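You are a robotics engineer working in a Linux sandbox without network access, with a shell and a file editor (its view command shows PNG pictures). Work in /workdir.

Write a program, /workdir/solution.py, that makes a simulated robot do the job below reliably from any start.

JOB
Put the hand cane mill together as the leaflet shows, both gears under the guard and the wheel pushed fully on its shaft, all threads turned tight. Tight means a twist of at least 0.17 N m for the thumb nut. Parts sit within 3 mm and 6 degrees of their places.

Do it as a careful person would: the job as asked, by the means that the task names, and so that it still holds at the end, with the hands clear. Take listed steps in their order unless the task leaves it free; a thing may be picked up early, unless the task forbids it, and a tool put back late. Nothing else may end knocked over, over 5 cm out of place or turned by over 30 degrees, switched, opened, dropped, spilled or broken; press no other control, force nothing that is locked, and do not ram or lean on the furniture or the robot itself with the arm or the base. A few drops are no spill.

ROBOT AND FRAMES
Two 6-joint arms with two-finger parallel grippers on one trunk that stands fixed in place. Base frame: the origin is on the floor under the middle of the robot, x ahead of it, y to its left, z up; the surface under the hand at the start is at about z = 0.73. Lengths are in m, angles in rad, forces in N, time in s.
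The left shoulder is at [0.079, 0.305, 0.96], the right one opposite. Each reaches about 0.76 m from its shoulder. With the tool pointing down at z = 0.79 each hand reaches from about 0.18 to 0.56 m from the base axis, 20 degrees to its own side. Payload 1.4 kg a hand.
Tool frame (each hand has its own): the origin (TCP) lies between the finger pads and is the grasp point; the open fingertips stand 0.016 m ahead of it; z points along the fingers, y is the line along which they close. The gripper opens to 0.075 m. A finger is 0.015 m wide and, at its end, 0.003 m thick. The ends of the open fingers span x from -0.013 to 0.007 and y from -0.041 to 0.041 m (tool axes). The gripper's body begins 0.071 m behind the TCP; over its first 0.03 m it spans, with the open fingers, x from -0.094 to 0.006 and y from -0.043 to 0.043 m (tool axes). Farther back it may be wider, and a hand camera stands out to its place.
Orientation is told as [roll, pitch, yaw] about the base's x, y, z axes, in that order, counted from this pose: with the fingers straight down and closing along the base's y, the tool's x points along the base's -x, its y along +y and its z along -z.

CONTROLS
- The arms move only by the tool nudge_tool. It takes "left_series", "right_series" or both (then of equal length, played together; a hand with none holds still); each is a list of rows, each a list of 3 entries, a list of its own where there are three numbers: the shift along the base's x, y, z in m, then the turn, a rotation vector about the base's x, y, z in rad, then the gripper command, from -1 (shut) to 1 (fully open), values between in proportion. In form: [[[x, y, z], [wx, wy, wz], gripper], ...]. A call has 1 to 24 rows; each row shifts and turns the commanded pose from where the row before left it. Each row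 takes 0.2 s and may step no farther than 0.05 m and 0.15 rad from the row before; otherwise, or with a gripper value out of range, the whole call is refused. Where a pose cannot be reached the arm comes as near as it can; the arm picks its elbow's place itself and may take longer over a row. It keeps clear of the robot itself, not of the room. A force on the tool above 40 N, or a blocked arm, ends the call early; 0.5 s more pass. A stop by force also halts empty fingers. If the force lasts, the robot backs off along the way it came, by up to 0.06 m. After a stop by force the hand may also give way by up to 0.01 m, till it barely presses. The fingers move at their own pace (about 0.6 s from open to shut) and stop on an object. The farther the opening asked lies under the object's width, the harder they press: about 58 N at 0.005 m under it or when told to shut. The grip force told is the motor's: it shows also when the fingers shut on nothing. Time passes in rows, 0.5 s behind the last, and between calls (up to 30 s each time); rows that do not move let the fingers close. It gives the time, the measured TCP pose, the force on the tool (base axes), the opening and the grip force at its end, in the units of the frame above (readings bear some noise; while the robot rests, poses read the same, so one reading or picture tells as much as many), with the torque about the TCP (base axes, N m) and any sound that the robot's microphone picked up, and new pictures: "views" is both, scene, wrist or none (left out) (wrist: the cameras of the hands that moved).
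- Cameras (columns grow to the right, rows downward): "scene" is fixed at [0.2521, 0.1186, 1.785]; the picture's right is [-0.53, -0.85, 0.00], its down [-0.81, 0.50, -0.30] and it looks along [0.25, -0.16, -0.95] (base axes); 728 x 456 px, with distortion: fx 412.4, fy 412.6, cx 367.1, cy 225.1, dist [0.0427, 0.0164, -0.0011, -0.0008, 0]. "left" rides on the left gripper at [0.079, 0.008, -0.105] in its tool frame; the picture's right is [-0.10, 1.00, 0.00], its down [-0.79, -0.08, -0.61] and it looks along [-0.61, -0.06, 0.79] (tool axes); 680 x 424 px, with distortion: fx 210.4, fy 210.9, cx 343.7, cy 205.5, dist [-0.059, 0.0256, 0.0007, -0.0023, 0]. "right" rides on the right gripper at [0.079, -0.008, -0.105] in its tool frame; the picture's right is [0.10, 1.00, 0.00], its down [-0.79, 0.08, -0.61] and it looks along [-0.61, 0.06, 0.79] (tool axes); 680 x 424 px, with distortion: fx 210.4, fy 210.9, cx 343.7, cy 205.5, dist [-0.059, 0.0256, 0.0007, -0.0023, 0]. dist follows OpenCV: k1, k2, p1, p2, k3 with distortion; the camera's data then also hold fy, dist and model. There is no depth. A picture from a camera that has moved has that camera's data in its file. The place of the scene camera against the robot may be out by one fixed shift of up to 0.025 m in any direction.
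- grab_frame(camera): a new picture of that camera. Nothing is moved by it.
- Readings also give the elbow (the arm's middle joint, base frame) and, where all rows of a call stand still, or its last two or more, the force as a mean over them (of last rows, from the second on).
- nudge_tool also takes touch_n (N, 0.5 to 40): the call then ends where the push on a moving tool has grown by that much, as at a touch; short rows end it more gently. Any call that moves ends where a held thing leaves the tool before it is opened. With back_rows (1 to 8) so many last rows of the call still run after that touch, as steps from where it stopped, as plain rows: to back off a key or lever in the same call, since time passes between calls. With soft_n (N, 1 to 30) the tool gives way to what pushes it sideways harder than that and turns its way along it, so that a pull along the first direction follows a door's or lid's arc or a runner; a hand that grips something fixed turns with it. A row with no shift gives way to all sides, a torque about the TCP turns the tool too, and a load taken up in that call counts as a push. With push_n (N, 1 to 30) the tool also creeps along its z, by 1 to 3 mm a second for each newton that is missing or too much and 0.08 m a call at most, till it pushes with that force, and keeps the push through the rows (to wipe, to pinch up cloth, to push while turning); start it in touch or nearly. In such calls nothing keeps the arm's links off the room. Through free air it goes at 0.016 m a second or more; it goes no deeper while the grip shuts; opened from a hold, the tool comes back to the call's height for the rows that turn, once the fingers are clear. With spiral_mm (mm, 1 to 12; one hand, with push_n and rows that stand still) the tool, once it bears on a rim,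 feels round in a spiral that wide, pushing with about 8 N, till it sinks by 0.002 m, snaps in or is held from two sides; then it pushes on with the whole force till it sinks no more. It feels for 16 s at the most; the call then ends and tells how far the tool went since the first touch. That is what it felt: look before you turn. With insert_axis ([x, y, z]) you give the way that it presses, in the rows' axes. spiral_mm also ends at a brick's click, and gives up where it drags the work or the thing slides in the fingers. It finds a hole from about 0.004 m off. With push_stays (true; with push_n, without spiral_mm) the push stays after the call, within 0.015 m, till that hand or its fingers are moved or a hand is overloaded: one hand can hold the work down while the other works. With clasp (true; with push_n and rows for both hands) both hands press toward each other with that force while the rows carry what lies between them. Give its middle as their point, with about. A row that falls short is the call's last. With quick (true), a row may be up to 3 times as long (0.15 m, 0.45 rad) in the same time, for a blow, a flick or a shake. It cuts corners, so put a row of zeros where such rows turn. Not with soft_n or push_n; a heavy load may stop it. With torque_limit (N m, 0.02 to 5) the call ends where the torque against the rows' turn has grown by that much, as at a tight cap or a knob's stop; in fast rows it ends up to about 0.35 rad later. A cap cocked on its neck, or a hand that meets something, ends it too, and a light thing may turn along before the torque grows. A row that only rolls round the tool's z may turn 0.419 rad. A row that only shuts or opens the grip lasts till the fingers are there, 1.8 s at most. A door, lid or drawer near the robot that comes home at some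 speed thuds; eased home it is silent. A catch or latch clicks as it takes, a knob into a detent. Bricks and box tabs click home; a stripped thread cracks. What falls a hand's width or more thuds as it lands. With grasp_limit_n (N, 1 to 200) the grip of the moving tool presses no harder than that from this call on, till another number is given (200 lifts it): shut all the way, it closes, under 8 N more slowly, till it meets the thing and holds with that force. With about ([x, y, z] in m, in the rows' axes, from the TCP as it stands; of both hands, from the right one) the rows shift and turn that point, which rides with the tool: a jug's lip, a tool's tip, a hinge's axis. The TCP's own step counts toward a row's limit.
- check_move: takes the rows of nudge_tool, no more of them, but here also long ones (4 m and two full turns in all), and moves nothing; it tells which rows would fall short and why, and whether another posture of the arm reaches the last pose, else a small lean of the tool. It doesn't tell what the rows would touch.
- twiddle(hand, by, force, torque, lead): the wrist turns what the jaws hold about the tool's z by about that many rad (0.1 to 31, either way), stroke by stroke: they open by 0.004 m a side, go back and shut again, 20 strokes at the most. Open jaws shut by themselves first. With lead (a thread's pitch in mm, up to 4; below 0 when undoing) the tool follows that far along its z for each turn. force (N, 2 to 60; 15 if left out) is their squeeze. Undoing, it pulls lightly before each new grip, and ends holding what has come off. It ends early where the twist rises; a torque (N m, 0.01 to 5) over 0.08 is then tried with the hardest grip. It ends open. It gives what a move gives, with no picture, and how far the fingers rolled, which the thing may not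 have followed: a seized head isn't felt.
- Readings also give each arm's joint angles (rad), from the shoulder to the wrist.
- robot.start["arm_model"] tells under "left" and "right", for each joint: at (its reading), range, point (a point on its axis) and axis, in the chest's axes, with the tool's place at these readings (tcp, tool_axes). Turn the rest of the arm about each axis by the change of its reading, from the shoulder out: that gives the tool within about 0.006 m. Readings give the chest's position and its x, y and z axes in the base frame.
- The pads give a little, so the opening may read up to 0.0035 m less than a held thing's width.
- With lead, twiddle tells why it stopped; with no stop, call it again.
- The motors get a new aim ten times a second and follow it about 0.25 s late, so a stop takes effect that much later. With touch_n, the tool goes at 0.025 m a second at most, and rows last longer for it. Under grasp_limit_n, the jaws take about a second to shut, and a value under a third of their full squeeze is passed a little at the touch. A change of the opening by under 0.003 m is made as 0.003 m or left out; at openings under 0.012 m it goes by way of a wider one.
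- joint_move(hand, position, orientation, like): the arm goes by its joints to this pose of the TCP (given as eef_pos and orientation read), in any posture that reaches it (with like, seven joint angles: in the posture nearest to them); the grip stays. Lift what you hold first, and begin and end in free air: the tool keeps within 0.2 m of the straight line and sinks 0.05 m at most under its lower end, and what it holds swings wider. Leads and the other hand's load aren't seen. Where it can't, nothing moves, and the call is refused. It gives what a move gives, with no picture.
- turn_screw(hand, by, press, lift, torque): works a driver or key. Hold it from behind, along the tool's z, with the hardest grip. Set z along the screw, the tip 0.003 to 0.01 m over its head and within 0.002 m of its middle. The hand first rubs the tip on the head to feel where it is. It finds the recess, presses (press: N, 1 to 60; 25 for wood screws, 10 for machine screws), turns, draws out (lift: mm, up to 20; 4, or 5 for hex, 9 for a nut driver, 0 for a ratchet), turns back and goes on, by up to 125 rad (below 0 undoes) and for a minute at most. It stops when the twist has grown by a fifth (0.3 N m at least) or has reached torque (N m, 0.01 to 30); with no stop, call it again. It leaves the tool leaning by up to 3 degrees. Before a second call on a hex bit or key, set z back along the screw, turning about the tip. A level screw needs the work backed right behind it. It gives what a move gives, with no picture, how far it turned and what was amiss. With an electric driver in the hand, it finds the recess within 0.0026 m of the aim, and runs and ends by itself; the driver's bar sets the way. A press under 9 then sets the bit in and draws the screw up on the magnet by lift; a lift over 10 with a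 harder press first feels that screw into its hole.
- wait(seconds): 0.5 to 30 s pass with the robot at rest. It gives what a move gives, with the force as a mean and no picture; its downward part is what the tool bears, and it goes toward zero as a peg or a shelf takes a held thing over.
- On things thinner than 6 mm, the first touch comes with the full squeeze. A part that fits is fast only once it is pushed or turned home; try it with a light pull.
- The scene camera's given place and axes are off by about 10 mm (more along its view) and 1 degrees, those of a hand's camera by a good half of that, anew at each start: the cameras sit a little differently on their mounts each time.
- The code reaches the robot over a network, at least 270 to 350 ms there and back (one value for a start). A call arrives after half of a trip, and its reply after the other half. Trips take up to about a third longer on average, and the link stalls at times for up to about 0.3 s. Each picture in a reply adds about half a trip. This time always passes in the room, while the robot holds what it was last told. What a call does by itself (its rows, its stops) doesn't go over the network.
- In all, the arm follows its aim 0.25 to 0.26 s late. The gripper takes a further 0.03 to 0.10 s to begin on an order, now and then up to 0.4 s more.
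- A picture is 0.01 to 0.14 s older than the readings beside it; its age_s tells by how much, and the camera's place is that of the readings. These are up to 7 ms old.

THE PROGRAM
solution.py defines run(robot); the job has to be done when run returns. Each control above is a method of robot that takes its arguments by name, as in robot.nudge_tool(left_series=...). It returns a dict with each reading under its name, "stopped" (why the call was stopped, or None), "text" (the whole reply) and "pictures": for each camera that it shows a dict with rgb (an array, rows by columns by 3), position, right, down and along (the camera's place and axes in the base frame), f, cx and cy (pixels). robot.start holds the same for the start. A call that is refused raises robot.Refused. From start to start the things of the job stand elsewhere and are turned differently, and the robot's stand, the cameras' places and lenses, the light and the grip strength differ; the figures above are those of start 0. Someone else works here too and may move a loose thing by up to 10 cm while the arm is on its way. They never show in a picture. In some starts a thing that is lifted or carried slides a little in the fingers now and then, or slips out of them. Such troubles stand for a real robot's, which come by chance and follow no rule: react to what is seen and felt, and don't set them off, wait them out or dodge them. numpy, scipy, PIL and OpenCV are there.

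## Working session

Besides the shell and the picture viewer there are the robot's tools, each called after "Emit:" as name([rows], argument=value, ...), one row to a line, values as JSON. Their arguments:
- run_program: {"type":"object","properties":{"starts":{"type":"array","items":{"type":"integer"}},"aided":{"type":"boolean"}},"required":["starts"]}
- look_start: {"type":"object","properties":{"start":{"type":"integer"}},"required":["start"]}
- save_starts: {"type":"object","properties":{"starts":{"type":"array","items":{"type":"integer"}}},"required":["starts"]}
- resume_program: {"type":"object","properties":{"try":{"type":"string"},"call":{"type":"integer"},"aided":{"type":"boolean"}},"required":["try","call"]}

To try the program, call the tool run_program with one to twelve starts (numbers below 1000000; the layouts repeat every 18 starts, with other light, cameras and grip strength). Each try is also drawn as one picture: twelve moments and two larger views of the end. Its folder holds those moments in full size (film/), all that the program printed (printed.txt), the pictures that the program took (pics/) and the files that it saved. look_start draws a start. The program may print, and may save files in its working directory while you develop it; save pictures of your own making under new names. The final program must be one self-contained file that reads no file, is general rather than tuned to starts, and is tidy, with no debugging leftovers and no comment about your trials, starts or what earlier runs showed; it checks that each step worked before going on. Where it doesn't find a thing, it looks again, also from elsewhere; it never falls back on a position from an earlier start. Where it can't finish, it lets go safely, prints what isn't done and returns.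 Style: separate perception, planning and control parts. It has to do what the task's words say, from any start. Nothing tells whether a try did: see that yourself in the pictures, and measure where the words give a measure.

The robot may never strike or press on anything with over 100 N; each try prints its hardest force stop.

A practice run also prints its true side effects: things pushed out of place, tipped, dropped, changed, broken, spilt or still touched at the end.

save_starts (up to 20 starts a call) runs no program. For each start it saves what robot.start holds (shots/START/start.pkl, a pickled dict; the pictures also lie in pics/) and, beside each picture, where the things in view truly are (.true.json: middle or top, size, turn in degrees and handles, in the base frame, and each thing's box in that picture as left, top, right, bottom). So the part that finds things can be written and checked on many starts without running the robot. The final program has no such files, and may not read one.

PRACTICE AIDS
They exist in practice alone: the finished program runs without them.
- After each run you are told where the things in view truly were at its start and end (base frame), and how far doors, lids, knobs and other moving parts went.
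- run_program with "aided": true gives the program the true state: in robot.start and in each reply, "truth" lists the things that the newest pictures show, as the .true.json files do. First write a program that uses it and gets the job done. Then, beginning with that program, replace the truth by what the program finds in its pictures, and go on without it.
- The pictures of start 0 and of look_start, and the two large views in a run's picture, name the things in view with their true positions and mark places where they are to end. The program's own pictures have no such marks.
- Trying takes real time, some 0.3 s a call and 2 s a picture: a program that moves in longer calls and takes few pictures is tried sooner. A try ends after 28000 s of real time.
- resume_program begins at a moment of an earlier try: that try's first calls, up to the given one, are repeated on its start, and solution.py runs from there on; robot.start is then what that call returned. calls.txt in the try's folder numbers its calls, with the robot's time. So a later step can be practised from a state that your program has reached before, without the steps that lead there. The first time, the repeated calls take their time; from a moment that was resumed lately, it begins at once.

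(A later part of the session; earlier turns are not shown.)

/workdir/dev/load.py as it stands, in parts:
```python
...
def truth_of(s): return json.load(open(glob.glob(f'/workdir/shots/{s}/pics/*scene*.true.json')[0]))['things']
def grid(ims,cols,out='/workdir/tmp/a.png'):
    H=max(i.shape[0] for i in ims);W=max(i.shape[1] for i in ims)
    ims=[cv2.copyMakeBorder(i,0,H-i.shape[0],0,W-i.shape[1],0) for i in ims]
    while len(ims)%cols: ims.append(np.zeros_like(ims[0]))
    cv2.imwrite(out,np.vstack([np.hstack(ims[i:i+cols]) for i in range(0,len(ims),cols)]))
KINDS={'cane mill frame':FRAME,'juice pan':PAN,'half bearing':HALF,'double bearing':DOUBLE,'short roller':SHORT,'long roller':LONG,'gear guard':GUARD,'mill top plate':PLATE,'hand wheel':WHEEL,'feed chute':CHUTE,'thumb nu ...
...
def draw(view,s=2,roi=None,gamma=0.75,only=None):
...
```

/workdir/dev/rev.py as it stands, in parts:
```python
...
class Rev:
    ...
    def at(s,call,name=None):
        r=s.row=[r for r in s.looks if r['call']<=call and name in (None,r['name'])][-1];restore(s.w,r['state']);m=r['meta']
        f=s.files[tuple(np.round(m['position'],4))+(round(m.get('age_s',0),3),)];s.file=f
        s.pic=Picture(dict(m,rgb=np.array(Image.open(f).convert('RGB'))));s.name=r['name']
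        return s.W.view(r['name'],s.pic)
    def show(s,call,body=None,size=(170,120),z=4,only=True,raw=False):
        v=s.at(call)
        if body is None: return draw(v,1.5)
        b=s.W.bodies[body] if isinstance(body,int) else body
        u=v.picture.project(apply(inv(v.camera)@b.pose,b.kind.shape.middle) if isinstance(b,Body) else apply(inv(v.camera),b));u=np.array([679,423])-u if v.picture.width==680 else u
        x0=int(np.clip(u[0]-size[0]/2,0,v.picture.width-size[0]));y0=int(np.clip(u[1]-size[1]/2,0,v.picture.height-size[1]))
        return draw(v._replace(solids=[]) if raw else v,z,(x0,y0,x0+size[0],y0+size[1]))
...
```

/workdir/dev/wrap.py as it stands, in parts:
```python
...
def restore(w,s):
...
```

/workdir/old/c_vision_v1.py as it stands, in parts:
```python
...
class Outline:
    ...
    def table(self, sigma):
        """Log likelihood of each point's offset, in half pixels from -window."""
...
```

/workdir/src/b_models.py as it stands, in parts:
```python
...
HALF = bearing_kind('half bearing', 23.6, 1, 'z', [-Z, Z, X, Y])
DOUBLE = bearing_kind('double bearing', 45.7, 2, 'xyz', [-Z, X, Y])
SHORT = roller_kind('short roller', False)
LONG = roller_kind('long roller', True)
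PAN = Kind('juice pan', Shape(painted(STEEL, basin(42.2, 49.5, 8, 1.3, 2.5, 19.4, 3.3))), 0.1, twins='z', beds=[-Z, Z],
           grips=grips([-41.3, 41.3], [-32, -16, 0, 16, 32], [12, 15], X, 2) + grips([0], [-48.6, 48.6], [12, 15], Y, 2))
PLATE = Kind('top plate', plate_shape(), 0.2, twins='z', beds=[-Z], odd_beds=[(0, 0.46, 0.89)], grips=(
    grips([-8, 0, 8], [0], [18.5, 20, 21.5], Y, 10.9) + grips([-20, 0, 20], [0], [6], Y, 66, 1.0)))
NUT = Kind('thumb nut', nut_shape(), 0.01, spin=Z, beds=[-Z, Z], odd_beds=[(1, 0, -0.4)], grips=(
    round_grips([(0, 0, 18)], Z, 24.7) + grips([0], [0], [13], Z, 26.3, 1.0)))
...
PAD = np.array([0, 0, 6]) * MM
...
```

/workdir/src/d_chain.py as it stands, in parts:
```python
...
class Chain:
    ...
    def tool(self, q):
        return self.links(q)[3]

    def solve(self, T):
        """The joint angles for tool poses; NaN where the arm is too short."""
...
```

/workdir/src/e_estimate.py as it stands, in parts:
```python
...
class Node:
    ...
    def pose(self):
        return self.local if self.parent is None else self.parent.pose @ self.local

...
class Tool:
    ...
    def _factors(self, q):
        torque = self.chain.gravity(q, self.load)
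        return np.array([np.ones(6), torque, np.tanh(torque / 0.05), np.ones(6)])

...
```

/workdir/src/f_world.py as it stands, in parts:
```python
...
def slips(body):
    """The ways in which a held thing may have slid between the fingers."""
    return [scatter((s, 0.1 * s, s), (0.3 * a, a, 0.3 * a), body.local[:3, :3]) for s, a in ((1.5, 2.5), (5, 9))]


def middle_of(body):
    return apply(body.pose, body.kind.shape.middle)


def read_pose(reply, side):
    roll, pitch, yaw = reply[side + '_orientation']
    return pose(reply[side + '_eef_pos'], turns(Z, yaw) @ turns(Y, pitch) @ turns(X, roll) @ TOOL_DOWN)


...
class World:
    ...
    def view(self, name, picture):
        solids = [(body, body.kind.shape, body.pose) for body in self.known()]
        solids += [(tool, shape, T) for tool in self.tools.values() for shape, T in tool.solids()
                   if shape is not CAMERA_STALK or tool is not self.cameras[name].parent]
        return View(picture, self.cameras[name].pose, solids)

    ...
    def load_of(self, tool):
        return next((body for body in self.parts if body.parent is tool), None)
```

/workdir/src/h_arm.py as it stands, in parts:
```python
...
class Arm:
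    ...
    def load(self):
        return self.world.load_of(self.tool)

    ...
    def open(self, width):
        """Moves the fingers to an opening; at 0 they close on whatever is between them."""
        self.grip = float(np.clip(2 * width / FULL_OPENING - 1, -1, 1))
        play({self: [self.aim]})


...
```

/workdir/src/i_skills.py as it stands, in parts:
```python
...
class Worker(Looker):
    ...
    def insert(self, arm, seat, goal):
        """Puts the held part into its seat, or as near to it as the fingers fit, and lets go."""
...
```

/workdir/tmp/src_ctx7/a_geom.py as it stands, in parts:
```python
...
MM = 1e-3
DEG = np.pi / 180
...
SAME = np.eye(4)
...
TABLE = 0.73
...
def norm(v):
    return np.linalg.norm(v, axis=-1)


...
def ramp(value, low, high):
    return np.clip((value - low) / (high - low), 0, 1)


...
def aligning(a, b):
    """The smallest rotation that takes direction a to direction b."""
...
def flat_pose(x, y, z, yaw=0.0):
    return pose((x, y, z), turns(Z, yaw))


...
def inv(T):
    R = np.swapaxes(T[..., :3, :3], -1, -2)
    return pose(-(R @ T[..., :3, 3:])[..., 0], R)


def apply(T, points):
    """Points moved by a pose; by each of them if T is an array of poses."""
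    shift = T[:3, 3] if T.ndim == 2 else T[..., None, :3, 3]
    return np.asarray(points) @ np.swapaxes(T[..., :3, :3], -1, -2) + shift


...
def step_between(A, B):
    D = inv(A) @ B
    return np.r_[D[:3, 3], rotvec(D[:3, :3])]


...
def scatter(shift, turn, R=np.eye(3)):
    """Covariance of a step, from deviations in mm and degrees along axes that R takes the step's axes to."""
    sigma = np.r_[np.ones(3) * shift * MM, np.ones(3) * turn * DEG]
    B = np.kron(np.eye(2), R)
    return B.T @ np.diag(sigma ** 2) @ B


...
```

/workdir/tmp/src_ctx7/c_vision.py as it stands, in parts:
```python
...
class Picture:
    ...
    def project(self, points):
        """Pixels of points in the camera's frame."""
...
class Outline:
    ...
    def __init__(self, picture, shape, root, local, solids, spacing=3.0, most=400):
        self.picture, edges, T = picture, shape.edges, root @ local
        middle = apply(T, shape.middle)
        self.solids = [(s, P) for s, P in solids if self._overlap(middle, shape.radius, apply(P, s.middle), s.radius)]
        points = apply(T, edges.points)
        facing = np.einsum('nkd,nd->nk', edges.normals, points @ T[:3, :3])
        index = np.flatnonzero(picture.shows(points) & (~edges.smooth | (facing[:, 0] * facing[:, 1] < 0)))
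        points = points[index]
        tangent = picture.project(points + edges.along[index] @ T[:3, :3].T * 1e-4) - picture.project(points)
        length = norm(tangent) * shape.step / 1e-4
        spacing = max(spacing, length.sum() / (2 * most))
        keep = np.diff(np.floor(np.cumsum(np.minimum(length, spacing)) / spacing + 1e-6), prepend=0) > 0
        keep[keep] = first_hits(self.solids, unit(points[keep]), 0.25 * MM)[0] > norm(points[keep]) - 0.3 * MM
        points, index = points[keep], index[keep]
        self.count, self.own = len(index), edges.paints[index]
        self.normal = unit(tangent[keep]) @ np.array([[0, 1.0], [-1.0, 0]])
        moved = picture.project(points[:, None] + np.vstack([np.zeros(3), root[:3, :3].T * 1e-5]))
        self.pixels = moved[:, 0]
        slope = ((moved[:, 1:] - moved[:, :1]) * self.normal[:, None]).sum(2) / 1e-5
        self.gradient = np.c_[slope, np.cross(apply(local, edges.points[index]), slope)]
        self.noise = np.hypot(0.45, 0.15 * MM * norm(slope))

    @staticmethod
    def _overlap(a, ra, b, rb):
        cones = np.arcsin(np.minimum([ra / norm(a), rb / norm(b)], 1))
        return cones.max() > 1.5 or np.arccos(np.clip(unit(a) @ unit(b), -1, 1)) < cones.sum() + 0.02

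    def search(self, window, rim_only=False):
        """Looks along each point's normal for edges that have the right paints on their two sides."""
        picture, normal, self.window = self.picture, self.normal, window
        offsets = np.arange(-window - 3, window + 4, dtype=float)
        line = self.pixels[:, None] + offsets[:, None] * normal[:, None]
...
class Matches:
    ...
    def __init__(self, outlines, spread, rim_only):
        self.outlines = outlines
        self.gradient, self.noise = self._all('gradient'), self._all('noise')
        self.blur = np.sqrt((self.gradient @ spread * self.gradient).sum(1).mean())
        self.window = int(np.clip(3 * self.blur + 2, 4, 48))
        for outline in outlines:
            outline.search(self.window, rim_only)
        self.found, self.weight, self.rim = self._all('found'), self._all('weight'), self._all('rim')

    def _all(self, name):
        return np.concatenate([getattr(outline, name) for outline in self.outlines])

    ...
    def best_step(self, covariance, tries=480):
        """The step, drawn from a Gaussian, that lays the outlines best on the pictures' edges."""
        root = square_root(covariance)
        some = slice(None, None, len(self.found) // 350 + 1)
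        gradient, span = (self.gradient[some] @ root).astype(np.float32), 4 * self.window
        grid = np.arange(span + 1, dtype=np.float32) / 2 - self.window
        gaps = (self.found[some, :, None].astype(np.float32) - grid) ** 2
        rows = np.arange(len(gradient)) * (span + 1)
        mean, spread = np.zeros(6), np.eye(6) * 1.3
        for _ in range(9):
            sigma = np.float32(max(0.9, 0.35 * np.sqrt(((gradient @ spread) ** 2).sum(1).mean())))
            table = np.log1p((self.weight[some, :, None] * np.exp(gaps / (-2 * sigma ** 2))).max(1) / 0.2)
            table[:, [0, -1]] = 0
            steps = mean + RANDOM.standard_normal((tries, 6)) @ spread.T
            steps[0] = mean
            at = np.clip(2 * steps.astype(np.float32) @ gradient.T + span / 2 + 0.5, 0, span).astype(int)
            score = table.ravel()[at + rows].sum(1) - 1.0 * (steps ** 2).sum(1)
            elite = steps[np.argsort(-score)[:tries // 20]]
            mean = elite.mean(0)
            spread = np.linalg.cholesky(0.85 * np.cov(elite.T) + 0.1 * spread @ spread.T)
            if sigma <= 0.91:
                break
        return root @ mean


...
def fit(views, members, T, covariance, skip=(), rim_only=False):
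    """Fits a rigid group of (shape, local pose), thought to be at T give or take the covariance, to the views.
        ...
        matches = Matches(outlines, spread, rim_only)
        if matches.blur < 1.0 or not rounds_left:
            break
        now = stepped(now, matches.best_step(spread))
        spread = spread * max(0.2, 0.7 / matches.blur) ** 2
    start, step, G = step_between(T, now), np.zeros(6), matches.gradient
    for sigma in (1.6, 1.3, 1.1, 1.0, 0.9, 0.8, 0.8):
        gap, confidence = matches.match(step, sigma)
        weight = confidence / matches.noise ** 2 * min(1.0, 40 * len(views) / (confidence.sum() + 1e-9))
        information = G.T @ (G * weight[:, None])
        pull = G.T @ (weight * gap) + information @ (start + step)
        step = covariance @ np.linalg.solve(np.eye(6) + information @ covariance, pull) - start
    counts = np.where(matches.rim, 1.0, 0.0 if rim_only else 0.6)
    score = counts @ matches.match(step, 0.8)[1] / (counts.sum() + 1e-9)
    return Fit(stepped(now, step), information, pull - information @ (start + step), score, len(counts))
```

```bash
cd /workdir; cat > tmp/two.py <<'EOF'
exec(open('/workdir/dev/rev.py').read())
ims=[]
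for run,first,call in (('017_start12',0,257),('017_start4',0,166)):
    R=Rev(run);L=[r for r in R.looks if r['call']<call and r['name']!='scene'][-1]
    R.at(L['call']);b=next(b for b in R.W.parts if b.held);rel=inv(R.W.cameras[R.name].pose)@b.pose
    v=R.at(call);cam=R.W.cameras[R.name].pose;T=cam@rel
    fs=[fit([v],[(b.kind.shape,SAME)],T,scatter(.45,.4)+s,[b]) for s in [0]+slips(b)];print([(round(f.score,2),f.count) for f in fs])
    ims.append(R.show(call,b,(110,90),5,raw=True))
    for f in (fs[0],max(fs[1:],key=lambda f:f.score)):
        b.local=inv(b.parent.pose)@f.pose;v=R.W.view(R.name,R.pic)
        u=np.array([679,423])-v.picture.project(apply(inv(v.camera)@b.pose,b.kind.shape.middle));x0,y0=int(u[0]-55),int(u[1]-45)
        ims.append(draw(v,5,(x0,y0,x0+110,y0+90),only=[b]))
grid(ims,3)
EOF
python tmp/two.py
```

```text
[(np.float64(0.67), 150), (np.float64(0.69), 149), (np.float64(0.77), 144)]
[(np.float64(0.63), 137), (np.float64(0.64), 153), (np.float64(0.73), 149)]
```

View /workdir/tmp/a.png

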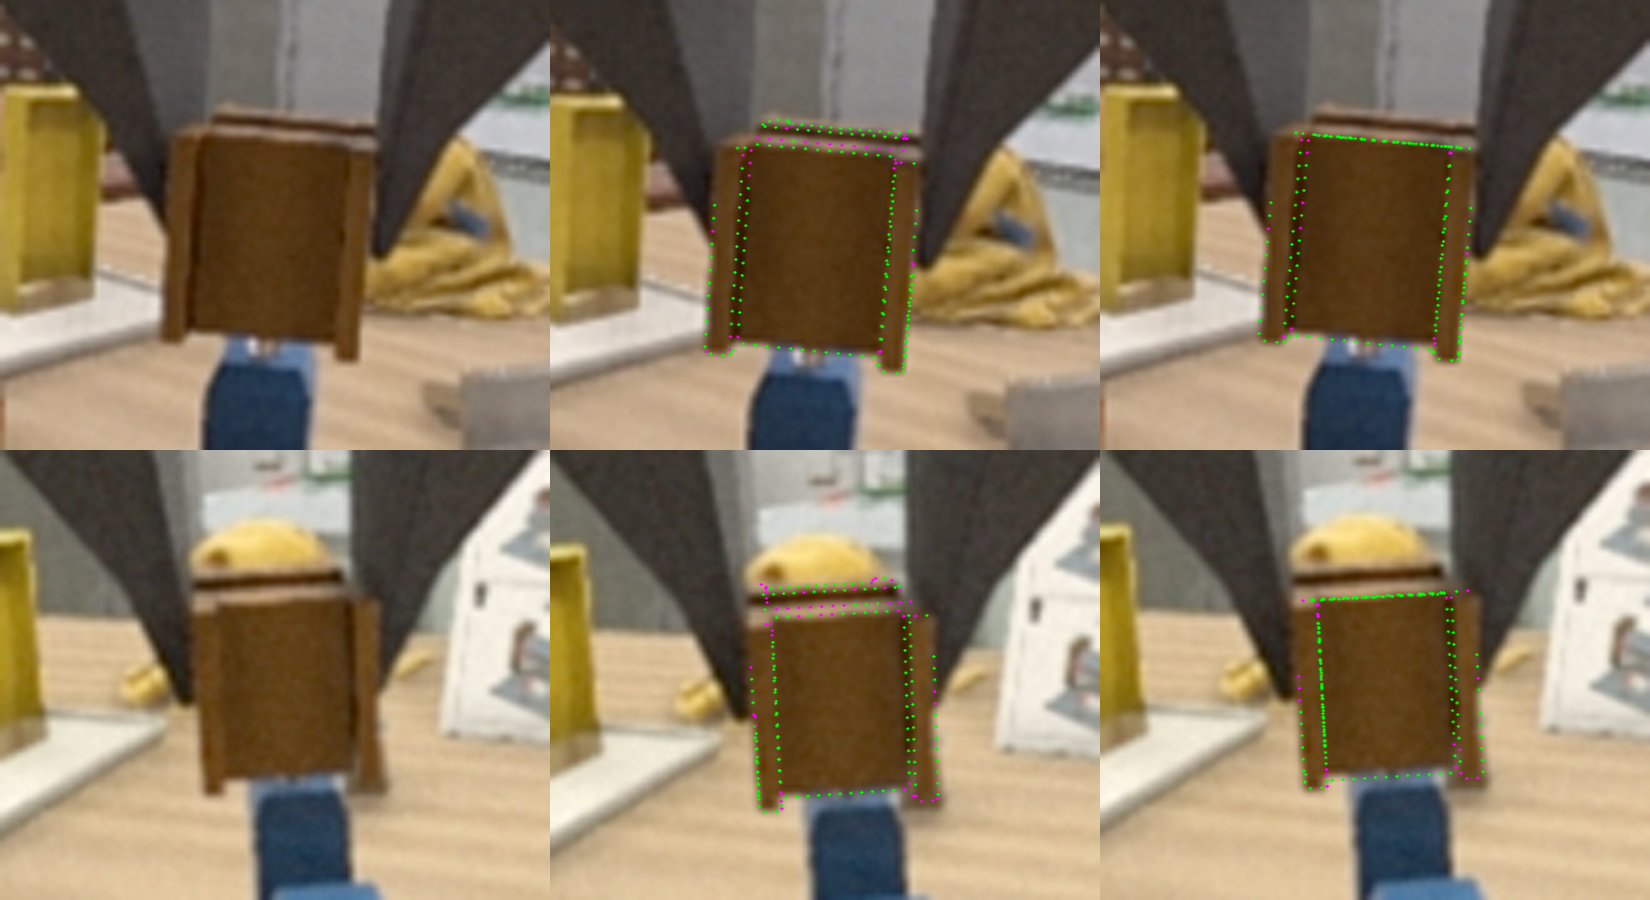

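```bash
cd /workdir; python - <<'EOF'
import sys;sys.path.insert(0,'/workdir/dev');from ed import *
sub('c_vision.py','''        self.noise = np.hypot(0.45, 0.15 * MM * norm(slope))
''','''        self.noise = np.hypot(0.45, 0.15 * MM * norm(slope))
        self.share = self._shares(spacing)

    def _shares(self, spacing):
        """Edges of the model that fall on each other in the picture share the weight of one."""
        apart, normal = self.pixels[:, None] - self.pixels, self.normal[:, None]
        across = abs((apart * normal).sum(2))
        along = abs(apart[..., 0] * normal[..., 1] - apart[..., 1] * normal[..., 0])
        overlap = ramp(across, 2.2, 0.8) * ramp(along, 0.8 * spacing, 0.2 * spacing) * (abs(self.normal @ self.normal.T) > 0.9)
        return 1 / np.maximum(overlap.sum(1), 1)
''')
sub('c_vision.py',"self.gradient, self.noise = self._all('gradient'), self._all('noise')","self.gradient, self.noise, self.share = self._all('gradient'), self._all('noise'), self._all('share')")
sub('c_vision.py','''        weight = confidence / matches.noise ** 2 * min(1.0, 40 * len(views) / (confidence.sum() + 1e-9))
''','''        confidence = confidence * matches.share
        weight = confidence / matches.noise ** 2 * min(1.0, 40 * len(views) / (confidence.sum() + 1e-9))
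''')
sub('c_vision.py','counts = np.where(matches.rim, 1.0, 0.0 if rim_only else 0.6)','counts = matches.share * np.where(matches.rim, 1.0, 0.0 if rim_only else 0.6)')
sub('c_vision.py','score, len(counts))','score, int(matches.share.sum()))')
sub('c_vision.py',"score = table.ravel()[at + rows].sum(1) - 1.0","score = table.ravel()[at + rows] @ self.share[some] - 1.0")
EOF
cat > tmp/slipdata.py <<'EOF'
"""For each look at a held thing: fits from where it was grasped, narrow and wide, with the true tilt."""
exec(open('/workdir/dev/rev.py').read())
out=[]
for run in sys.argv[2:]:
    R=Rev(run);ep=None;prev=None
    for r in R.looks:
        if r['name']=='scene': continue
        restore(R.w,r['state']);W=R.W;before,prev=prev,r
        b=W.load_of(W.tools[r['name']])
        if b is None or b.lost:
            if not any(x.held for x in W.parts): ep=None
            continue
        c=[t for t in r['truth'] or [] if KINDS.get(t['name']) is b.kind]
        if not c: continue
        t=min(c,key=lambda t:norm(t['centre']-middle_of(b)));cam=W.cameras[r['name']];first=False
        if ep is None or ep['b'] is not b:
            side=r['name'];after=b.local.copy();restore(R.w,before['state']);tool=W.tools[side]
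            m=[m for m in R.moves if before['call']<m['call']<r['call'] and m['args'].get(side+'_series',[[0,0,1]])[-1][2]==-1]
            if b.held or not m: continue
            tool.q=tool.chain.solve(read_pose(m[0]['reply'],side));tool.posture=tool.q+(tool.errors*tool._factors(tool.q)).sum(0)
            L=inv(tool.chain.tool(tool.posture))@b.pose
            # square to the fingers as in the later estimate
            ax=after[1,:3];L=pose(PAD)@pose(R=aligning(L[:3,:3]@ax,Y))@pose(-PAD)@L
            p=apply(inv(after),PAD);L[1,3]-=apply(L,p)[1]
            ep=dict(b=b,rel=inv(cam.local)@L,c=r['call']);first=True
        view=R.at(r['call'],r['name']);T=cam.pose@ep['rel'];doubt=scatter(.6,.7)
        fits=[fit([view],[(b.kind.shape,SAME)],T,doubt+s,[b]) for s in [0]+slips(b)]
        tilt=lambda T:np.arccos(np.clip(T[2,0 if b.kind in(SHORT,LONG) else 2],-1,1))/DEG
        out.append(dict(run=run,call=r['call'],first=first,ep=ep['c'],kind=b.kind.name,true=t['tilt'],p=apply(inv(b.parent.pose),t['centre']),base=tilt(T),
            fits=[(f.score,f.count,tilt(f.pose),step_between(T,f.pose)) if f.count else (0,0,0,np.zeros(6)) for f in fits]))
pickle.dump(out,open(sys.argv[1],'wb'))
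EOF
cat > tmp/slipan.py <<'EOF'
import pickle,numpy as np,sys
np.set_printoptions(precision=0,suppress=True,linewidth=200)
D=pickle.load(open('tmp/sd1.pkl','rb'))+pickle.load(open('tmp/sd2.pkl','rb'));print(len(D));n=0;seen={};shown={}
ev=lambda f:(f[0]-.25)*f[1]
for d in D:
    f=d['fits'][0];p0=seen.setdefault((d['run'],d['ep']),d['p'])
    o=max(d['fits'][1:],key=ev)
    e0,e1=abs(f[2]-d['true']),abs(o[2]-d['true'])
    if (abs(e0-e1)>2 and ev(o)>ev(f)) or min(e0,e1)>3:
        k=(d['run'],d['ep']);shown[k]=shown.get(k,0)+1
        if shown[k]<3: print('GOOD' if e1<e0-2 else 'BAD ' if e1>e0+2 else 'both',d['run'][9:],d['call'],'1st' if d['first'] else '',d['kind'][:6],'true %d base %.0f narrow %.0f other %.0f'%(d['true'],d['base'],f[2],o[2]),'dp',(d['p']-p0)*1e3,'| %.2f/%d -> %.2f/%d'%(f[0],f[1],o[0],o[1]),'ev %.0f -> %.0f'%(ev(f),ev(o)),'%.1fmm %.0fdeg'%(np.linalg.norm(o[3][:3])*1e3,np.linalg.norm(o[3][3:])*57.3))
for k in sorted(set(d['kind'] for d in D)):
    E=np.array([[abs(d['base']-d['true']),abs(d['fits'][0][2]-d['true']),abs(max(d['fits'],key=ev)[2]-d['true']),d['fits'][0][0],d['fits'][0][1]] for d in D if d['kind']==k])
    print(k,len(E),'rms base/narrow/best %.1f %.1f %.1f'%tuple(np.sqrt((np.minimum(E[:,:3],10)**2).mean(0))),'score %.2f count %d'%tuple(np.median(E[:,3:],0)))
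EOF
cat > tmp/sd.sh <<'EOF'
(python tmp/slipdata.py tmp/sd1.pkl 017_start0 017_start4 017_start5 017_start6 017_start7 > tmp/r1.txt 2>&1 &  python tmp/slipdata.py tmp/sd2.pkl 017_start8 017_start9 017_start10 017_start12 017_start15 > tmp/r2.txt 2>&1; wait); cat tmp/r1.txt tmp/r2.txt; python tmp/slipan.py
EOF
time bash tmp/sd.sh
```

```text
950
BAD  0 210  half b true 0 base 0 narrow 0 other 4 dp [-5. -1.  0.] | 0.42/27 -> 0.48/25 ev 5 -> 6 8.1mm 4deg
BAD  0 248  short  true 90 base 90 narrow 90 other 88 dp [0. 5. 1.] | 0.38/235 -> 0.39/240 ev 30 -> 35 2.4mm 3deg
BAD  0 259  short  true 90 base 90 narrow 90 other 88 dp [-0.  5.  1.] | 0.35/211 -> 0.38/208 ev 22 -> 28 2.9mm 3deg
BAD  0 280 1st double true 1 base 1 narrow 1 other 8 dp [0. 0. 0.] | 0.48/151 -> 0.65/153 ev 35 -> 61 10.7mm 8deg
BAD  0 290  double true 1 base 2 narrow 2 other 12 dp [ 0. -2.  1.] | 0.47/149 -> 0.59/151 ev 32 -> 52 8.5mm 10deg
BAD  0 805  feed c true 0 base 1 narrow 0 other 4 dp [ 1. -1.  4.] | 0.69/163 -> 0.69/166 ev 72 -> 72 2.8mm 4deg
BAD  0 826  feed c true 1 base 1 narrow 1 other 4 dp [ 1. -1.  4.] | 0.72/108 -> 0.74/111 ev 51 -> 54 3.5mm 4deg
GOOD 0 859  gear g true 86 base 90 narrow 90 other 86 dp [  6. -14.  -1.] | 0.63/309 -> 0.72/309 ev 116 -> 144 9.1mm 5deg
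GOOD 0 983  gear g true 6 base 3 narrow 3 other 5 dp [ -5.  -7. -11.] | 0.39/83 -> 0.49/69 ev 12 -> 17 8.8mm 3deg
BAD  4 164 1st half b true 0 base 0 narrow 2 other 4 dp [0. 0. 0.] | 0.62/96 -> 0.70/80 ev 36 -> 36 2.2mm 4deg
BAD  4 166  half b true 0 base 1 narrow 1 other 4 dp [-1. -3.  0.] | 0.58/96 -> 0.64/89 ev 32 -> 35 2.1mm 4deg
both 4 308 1st half b true 180 base 92 narrow 92 other 91 dp [0. 0. 0.] | 0.47/92 -> 0.47/98 ev 20 -> 21 2.0mm 1deg
both 4 311  half b true 176 base 96 narrow 92 other 94 dp [ 0. -7.  1.] | 0.47/95 -> 0.54/103 ev 21 -> 30 8.8mm 4deg
BAD  4 576 1st half b true 90 base 90 narrow 90 other 84 dp [0. 0. 0.] | 0.60/82 -> 0.65/78 ev 29 -> 31 2.1mm 5deg
both 4 586  half b true 5 base 5 narrow 1 other 1 dp [ -2. -10.   2.] | 0.56/82 -> 0.61/81 ev 25 -> 29 2.0mm 6deg
BAD  5 317  short  true 90 base 90 narrow 90 other 88 dp [ 1. -3.  1.] | 0.31/220 -> 0.32/221 ev 13 -> 15 1.1mm 2deg
both 5 403 1st double true 1 base 8 narrow 8 other 7 dp [0. 0. 0.] | 0.60/79 -> 0.63/81 ev 28 -> 31 1.4mm 2deg
GOOD 5 405  double true 9 base 0 narrow 0 other 9 dp [-0. -0. -0.] | 0.59/80 -> 0.59/84 ev 27 -> 29 3.5mm 8deg
BAD  5 1178  feed c true 1 base 1 narrow 1 other 4 dp [ 7.  2. -2.] | 0.70/122 -> 0.71/127 ev 54 -> 59 3.1mm 3deg
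BAD  5 1186  feed c true 1 base 0 narrow 1 other 4 dp [ 7.  1. -2.] | 0.69/121 -> 0.73/129 ev 53 -> 61 3.3mm 4deg
both 6 286 1st half b true 0 base 1 narrow 3 other 4 dp [0. 0. 0.] | 0.71/83 -> 0.74/82 ev 39 -> 40 1.5mm 4deg
BAD  6 345 1st half b true 0 base 1 narrow 2 other 4 dp [0. 0. 0.] | 0.65/118 -> 0.67/117 ev 48 -> 49 1.3mm 4deg
BAD  6 437  short  true 89 base 89 narrow 89 other 87 dp [ 1. 25.  5.] | 0.29/220 -> 0.33/220 ev 9 -> 17 1.4mm 4deg
BAD  6 451  short  true 90 base 90 narrow 89 other 87 dp [ 1. 24.  5.] | 0.29/212 -> 0.34/208 ev 8 -> 18 0.5mm 3deg
GOOD 6 479  double true 1 base 2 narrow 6 other 1 dp [ 8. -1.  0.] | 0.59/151 -> 0.69/150 ev 52 -> 66 3.0mm 1deg
GOOD 6 484  double true 0 base 1 narrow 5 other 0 dp [ 7. -0. -0.] | 0.60/148 -> 0.71/147 ev 51 -> 68 2.9mm 1deg
GOOD 6 527  double true 0 base 3 narrow 3 other 0 dp [-15.   2.  13.] | 0.52/148 -> 0.66/142 ev 40 -> 58 3.9mm 3deg
BAD  7 172  half b true 7 base 7 narrow 6 other 3 dp [ 2.  0. -0.] | 0.62/88 -> 0.64/87 ev 33 -> 34 1.1mm 4deg
BAD  7 179  half b true 7 base 7 narrow 6 other 0 dp [ 1. -0. -1.] | 0.64/88 -> 0.74/71 ev 34 -> 35 1.6mm 8deg
GOOD 7 951  feed c true 10 base 13 narrow 12 other 10 dp [ 4.  7. -3.] | 0.72/196 -> 0.75/195 ev 92 -> 97 4.2mm 3deg
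GOOD 7 962  feed c true 4 base 12 narrow 12 other 10 dp [ 3.  8. -5.] | 0.63/196 -> 0.69/210 ev 75 -> 93 7.1mm 3deg
both 8 150 1st half b true 0 base 1 narrow 4 other 5 dp [0. 0. 0.] | 0.61/87 -> 0.64/83 ev 32 -> 32 2.8mm 5deg
both 8 152  half b true 5 base 5 narrow 1 other 1 dp [ 2. -3.  0.] | 0.60/83 -> 0.61/77 ev 29 -> 28 1.3mm 5deg
BAD  8 278  short  true 90 base 90 narrow 90 other 88 dp [  6. -10.   3.] | 0.37/235 -> 0.37/239 ev 28 -> 30 0.6mm 3deg
BAD  8 300  short  true 90 base 90 narrow 90 other 87 dp [  5. -10.   3.] | 0.34/222 -> 0.35/216 ev 20 -> 22 0.9mm 3deg
BAD  9 240  short  true 90 base 90 narrow 90 other 87 dp [ 2. -6.  1.] | 0.33/224 -> 0.35/227 ev 19 -> 23 1.4mm 3deg
BAD  9 245  short  true 90 base 90 narrow 90 other 87 dp [ 1. -6.  2.] | 0.34/219 -> 0.34/226 ev 19 -> 21 1.7mm 8deg
GOOD 9 346  double true 1 base 2 narrow 4 other 0 dp [ 6. -0.  2.] | 0.55/148 -> 0.74/149 ev 44 -> 73 3.1mm 2deg
GOOD 9 348  double true 1 base 2 narrow 4 other 0 dp [ 7. -0.  1.] | 0.55/150 -> 0.77/147 ev 45 -> 77 3.1mm 2deg
GOOD 9 870  feed c true 4 base 1 narrow 1 other 5 dp [ 4.  3. -2.] | 0.67/221 -> 0.76/216 ev 93 -> 110 7.4mm 5deg
both 9 881  feed c true 0 base 5 narrow 4 other 4 dp [ 5.  3. -2.] | 0.68/157 -> 0.72/153 ev 68 -> 71 4.3mm 1deg
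BAD  12 283  half b true 7 base 9 narrow 7 other 2 dp [ 2. -5. -0.] | 0.53/77 -> 0.63/74 ev 22 -> 28 2.1mm 7deg
GOOD 12 443  double true 5 base 0 narrow 2 other 5 dp [-7. -5. 10.] | 0.47/133 -> 0.63/130 ev 29 -> 50 4.8mm 4deg
GOOD 12 450  double true 0 base 4 narrow 3 other 1 dp [-8. -5. 10.] | 0.44/133 -> 0.61/130 ev 26 -> 47 4.9mm 5deg
BAD  12 949  feed c true 55 base 56 narrow 55 other 61 dp [ 5. -0.  0.] | 0.38/160 -> 0.58/155 ev 21 -> 51 3.9mm 5deg
both 12 974  feed c true 4 base 1 narrow 1 other 1 dp [  3. -12.   9.] | 0.66/205 -> 0.65/201 ev 83 -> 80 1.1mm 1deg
both 12 976  feed c true 4 base 1 narrow 1 other 0 dp [  3. -12.   9.] | 0.65/209 -> 0.66/205 ev 84 -> 84 1.1mm 1deg
GOOD 12 1262  gear g true 85 base 89 narrow 88 other 86 dp [ 11.   6. -11.] | 0.49/67 -> 0.61/53 ev 16 -> 19 9.8mm 4deg
BAD  12 1289 1st gear g true 89 base 88 narrow 87 other 83 dp [0. 0. 0.] | 0.20/73 -> 0.22/72 ev -4 -> -2 12.4mm 9deg
both 15 207  half b true 6 base 3 narrow 1 other 1 dp [-2. -1. -2.] | 0.73/60 -> 0.71/57 ev 29 -> 26 0.9mm 2deg
BAD  15 323  short  true 89 base 90 narrow 89 other 87 dp [-1. 15.  3.] | 0.34/219 -> 0.38/209 ev 19 -> 27 1.8mm 4deg
double bearing 135 rms base/narrow/best 3.6 3.7 2.4 score 0.64 count 141
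feed chute 125 rms base/narrow/best 2.9 2.9 2.9 score 0.67 count 164
gear guard 82 rms base/narrow/best 1.2 1.1 1.0 score 0.64 count 126
half bearing 240 rms base/narrow/best 1.4 1.6 1.8 score 0.62 count 81
hand wheel 42 rms base/narrow/best 0.8 0.5 0.4 score 0.68 count 342
juice pan 66 rms base/narrow/best 0.6 0.8 0.9 score 0.71 count 339
long roller 55 rms base/narrow/best 0.3 0.5 0.6 score 0.61 count 288
short roller 58 rms base/narrow/best 1.0 0.9 1.6 score 0.37 count 233
thumb nut 99 rms base/narrow/best 0.5 0.6 0.8 score 0.66 count 52
top plate 48 rms base/narrow/best 0.3 0.3 0.3 score 0.77 count 229
real	1m17.831s
user	2m20.843s
sys	0m2.424s
```

```bash
cd /workdir; python - <<'EOF'
exec(open('/workdir/dev/rev.py').read())
ims=[]
for run,call,b in (('017_start6',437,7),('017_start9',240,7),('017_start0',280,None)):
    R=Rev(run);R.at(call);b=b or next(b for b in R.W.parts if b.held)
    ims+=[R.show(call,b,(260,150),3,raw=True),R.show(call,b,(260,150),3)]
grid(ims,2)
EOF
```

```text
(no output)
```

View /workdir/tmp/a.png

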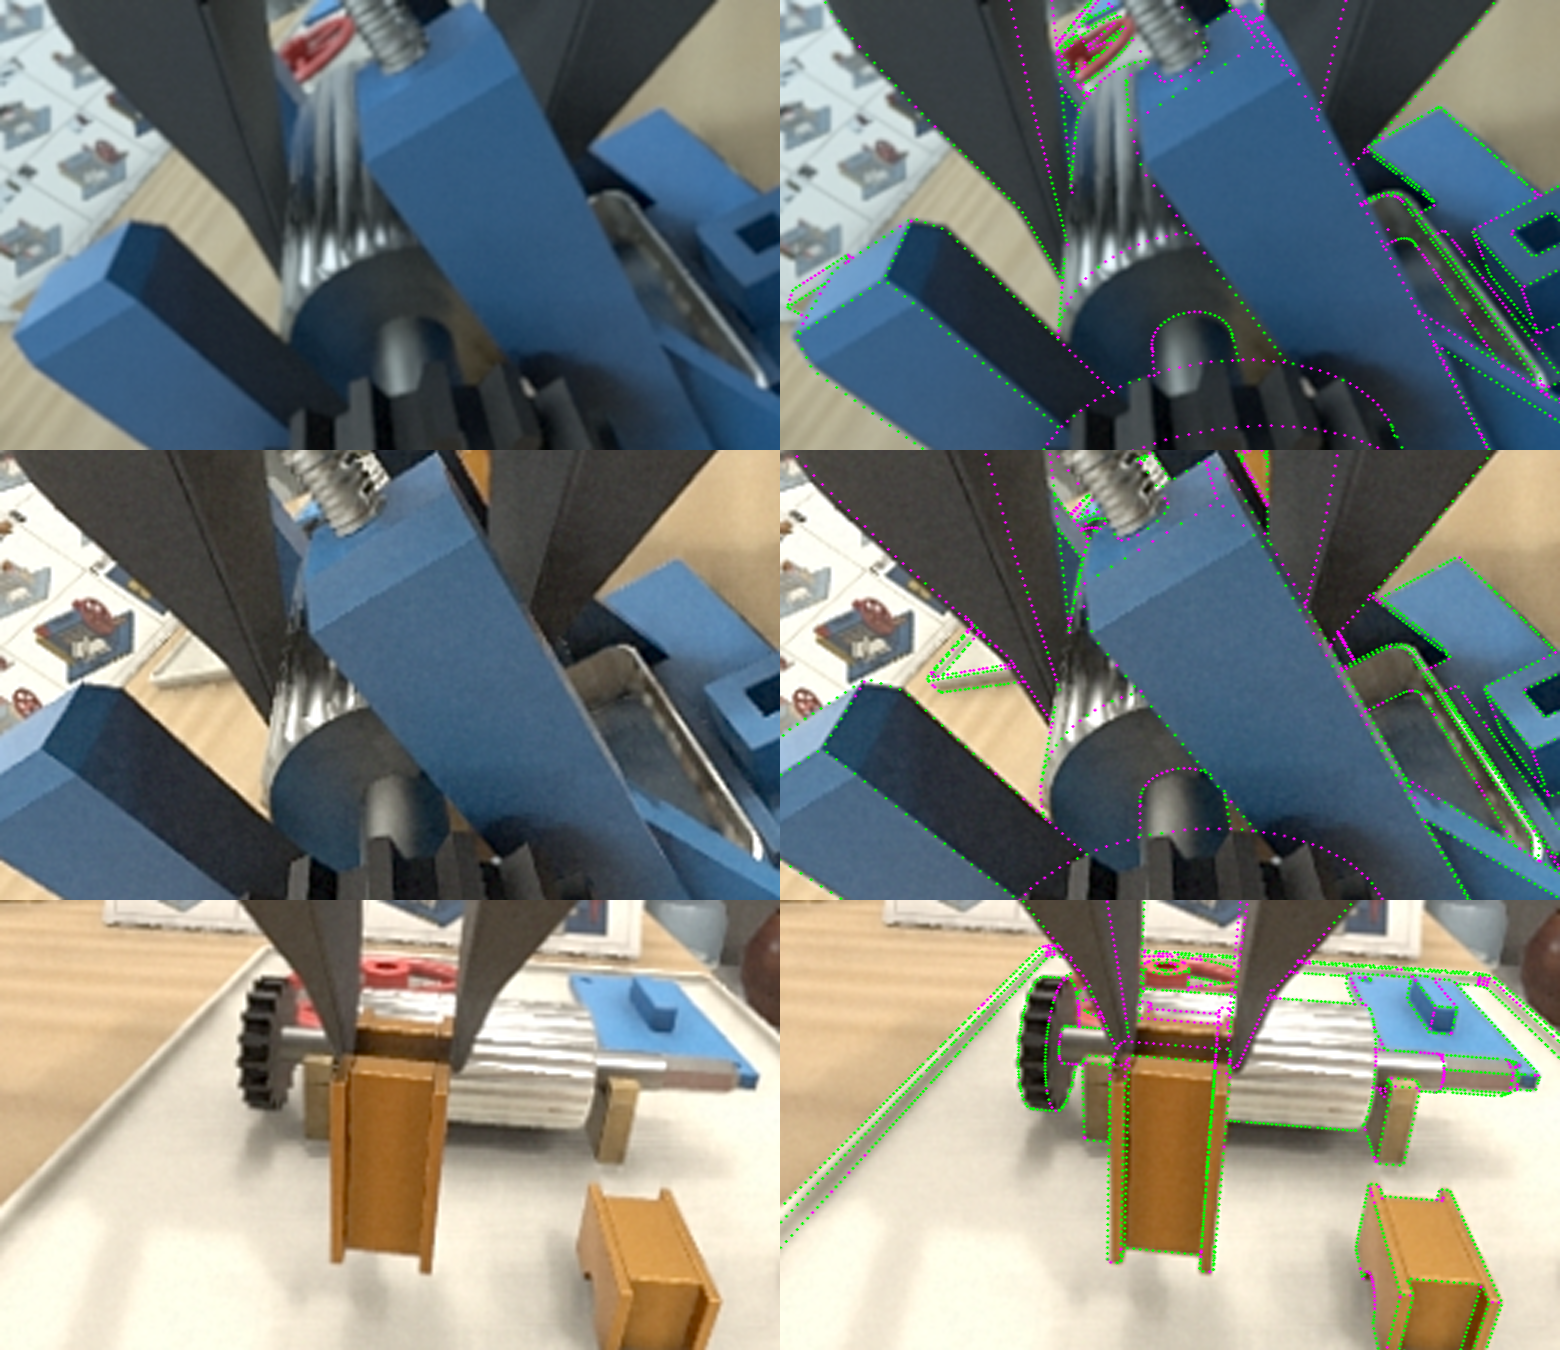

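```bash
cd /workdir; python - <<'EOF'
exec(open('/workdir/dev/rev.py').read())
np.set_printoptions(precision=1,suppress=True,linewidth=200)
for run in ('017_start0','017_start5','017_start6','017_start8','017_start9','017_start10','017_start12','017_start15'):
    R=Rev(run);W=R.W;out=[]
    for bi in (7,15):
        b=W.bodies[bi];prev=None
        for r in R.looks:
            restore(R.w,r['state'])
            if b.held: break
            prev=r
        restore(R.w,prev['state']);T=prev['truth'];tr=lambda x:min([t for t in T if KINDS.get(t['name']) is x.kind],key=lambda t:norm(t['centre']-middle_of(x)))['centre']
        nb=[x for x in W.parts if x.parent is b.parent and x.kind in(HALF,DOUBLE,NUT,PLATE,PAN) and not x.lost and any(KINDS.get(t['name']) is x.kind for t in T)]
        g=np.mean([middle_of(x)-tr(x) for x in nb],0)
        out+=[(middle_of(b)-tr(b)-g)@b.pose[:3,:3]*1e3,b.local[:3,3]*1e3]
        for r in R.looks:
            restore(R.w,r['state'])
            if b.seat: break
        f=[t for t in r['truth'] if t['name']=='cane mill frame'][0];TF=flat_pose(*f['centre'][:2],TABLE,f['yaw']*DEG);T=r['truth']
        out+=['seat est %.1f true %.1f |'%(apply(b.local,b.kind.shape.middle)[0]*1e3,apply(inv(TF),tr(b))[0]*1e3)]
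    print(run[9:],*out)
print([t['size'] for t in truth_of(0) if 'roller' in t['name']],SHORT.shape.low*1e3,SHORT.shape.high*1e3,LONG.shape.high*1e3)
EOF
```

```text
0 [ 2.1  1.2 -0.6] [-39.7 -34.   36.4] seat est -5.1 true -5.8 | [ 1.4  0.9 -1. ] [-14.7 -34.1  36.7] seat est 8.0 true 6.3 |
5 [ 1.2  0.2 -0.5] [-40.1 -33.9  36.4] seat est -4.6 true -6.7 | [ 1.1 -0.5 -0.4] [-15.1 -34.   36.9] seat est 8.2 true 6.7 |
6 [ 5.3 -0.2 -0.4] [-40.1 -33.9  36.5] seat est -4.6 true -5.3 | [ 2.1  3.2 -2.1] [-14.8 -34.2  36.7] seat est 8.1 true 6.4 |
8 [ 0.  -0.6 -0.4] [-40.1 -33.9  36.8] seat est -5.0 true -6.2 | [ 0.7 -1.1 -0.1] [-14.6 -33.9  36.7] seat est 7.8 true 6.3 |
9 [ 0.7  0.2 -0.5] [-40.2 -34.   36.4] seat est -4.7 true -5.3 | [ 1.  -0.3 -0.4] [-14.9 -33.8  36.6] seat est 7.9 true 7.2 |
10 [ 1.8  0.4 -0.7] [-40.  -33.9  36.2] seat est -4.8 true -6.1 | [ 1.4  0.4 -0.7] [-15.  -34.   36.9] seat est 8.3 true 7.2 |
12 [ 2.8  1.2 -0.6] [-40.  -33.9  36.2] seat est -5.1 true -6.7 | [ 0.8  1.7 -1.4] [-14.7 -33.7  37.1] seat est 8.1 true 7.2 |
15 [ 3.6  0.7 -0.5] [-39.7 -34.   36.5] seat est -5.3 true -6.7 | [ 1.4  1.8 -1.3] [-14.8 -34.   36.8] seat est 9.0 true 8.1 |
[[0.044, 0.044, 0.148], [0.044, 0.044, 0.175]] [-77.7 -24.5 -24.5] [68.  24.5 24.5] [95.  24.5 24.5]
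```

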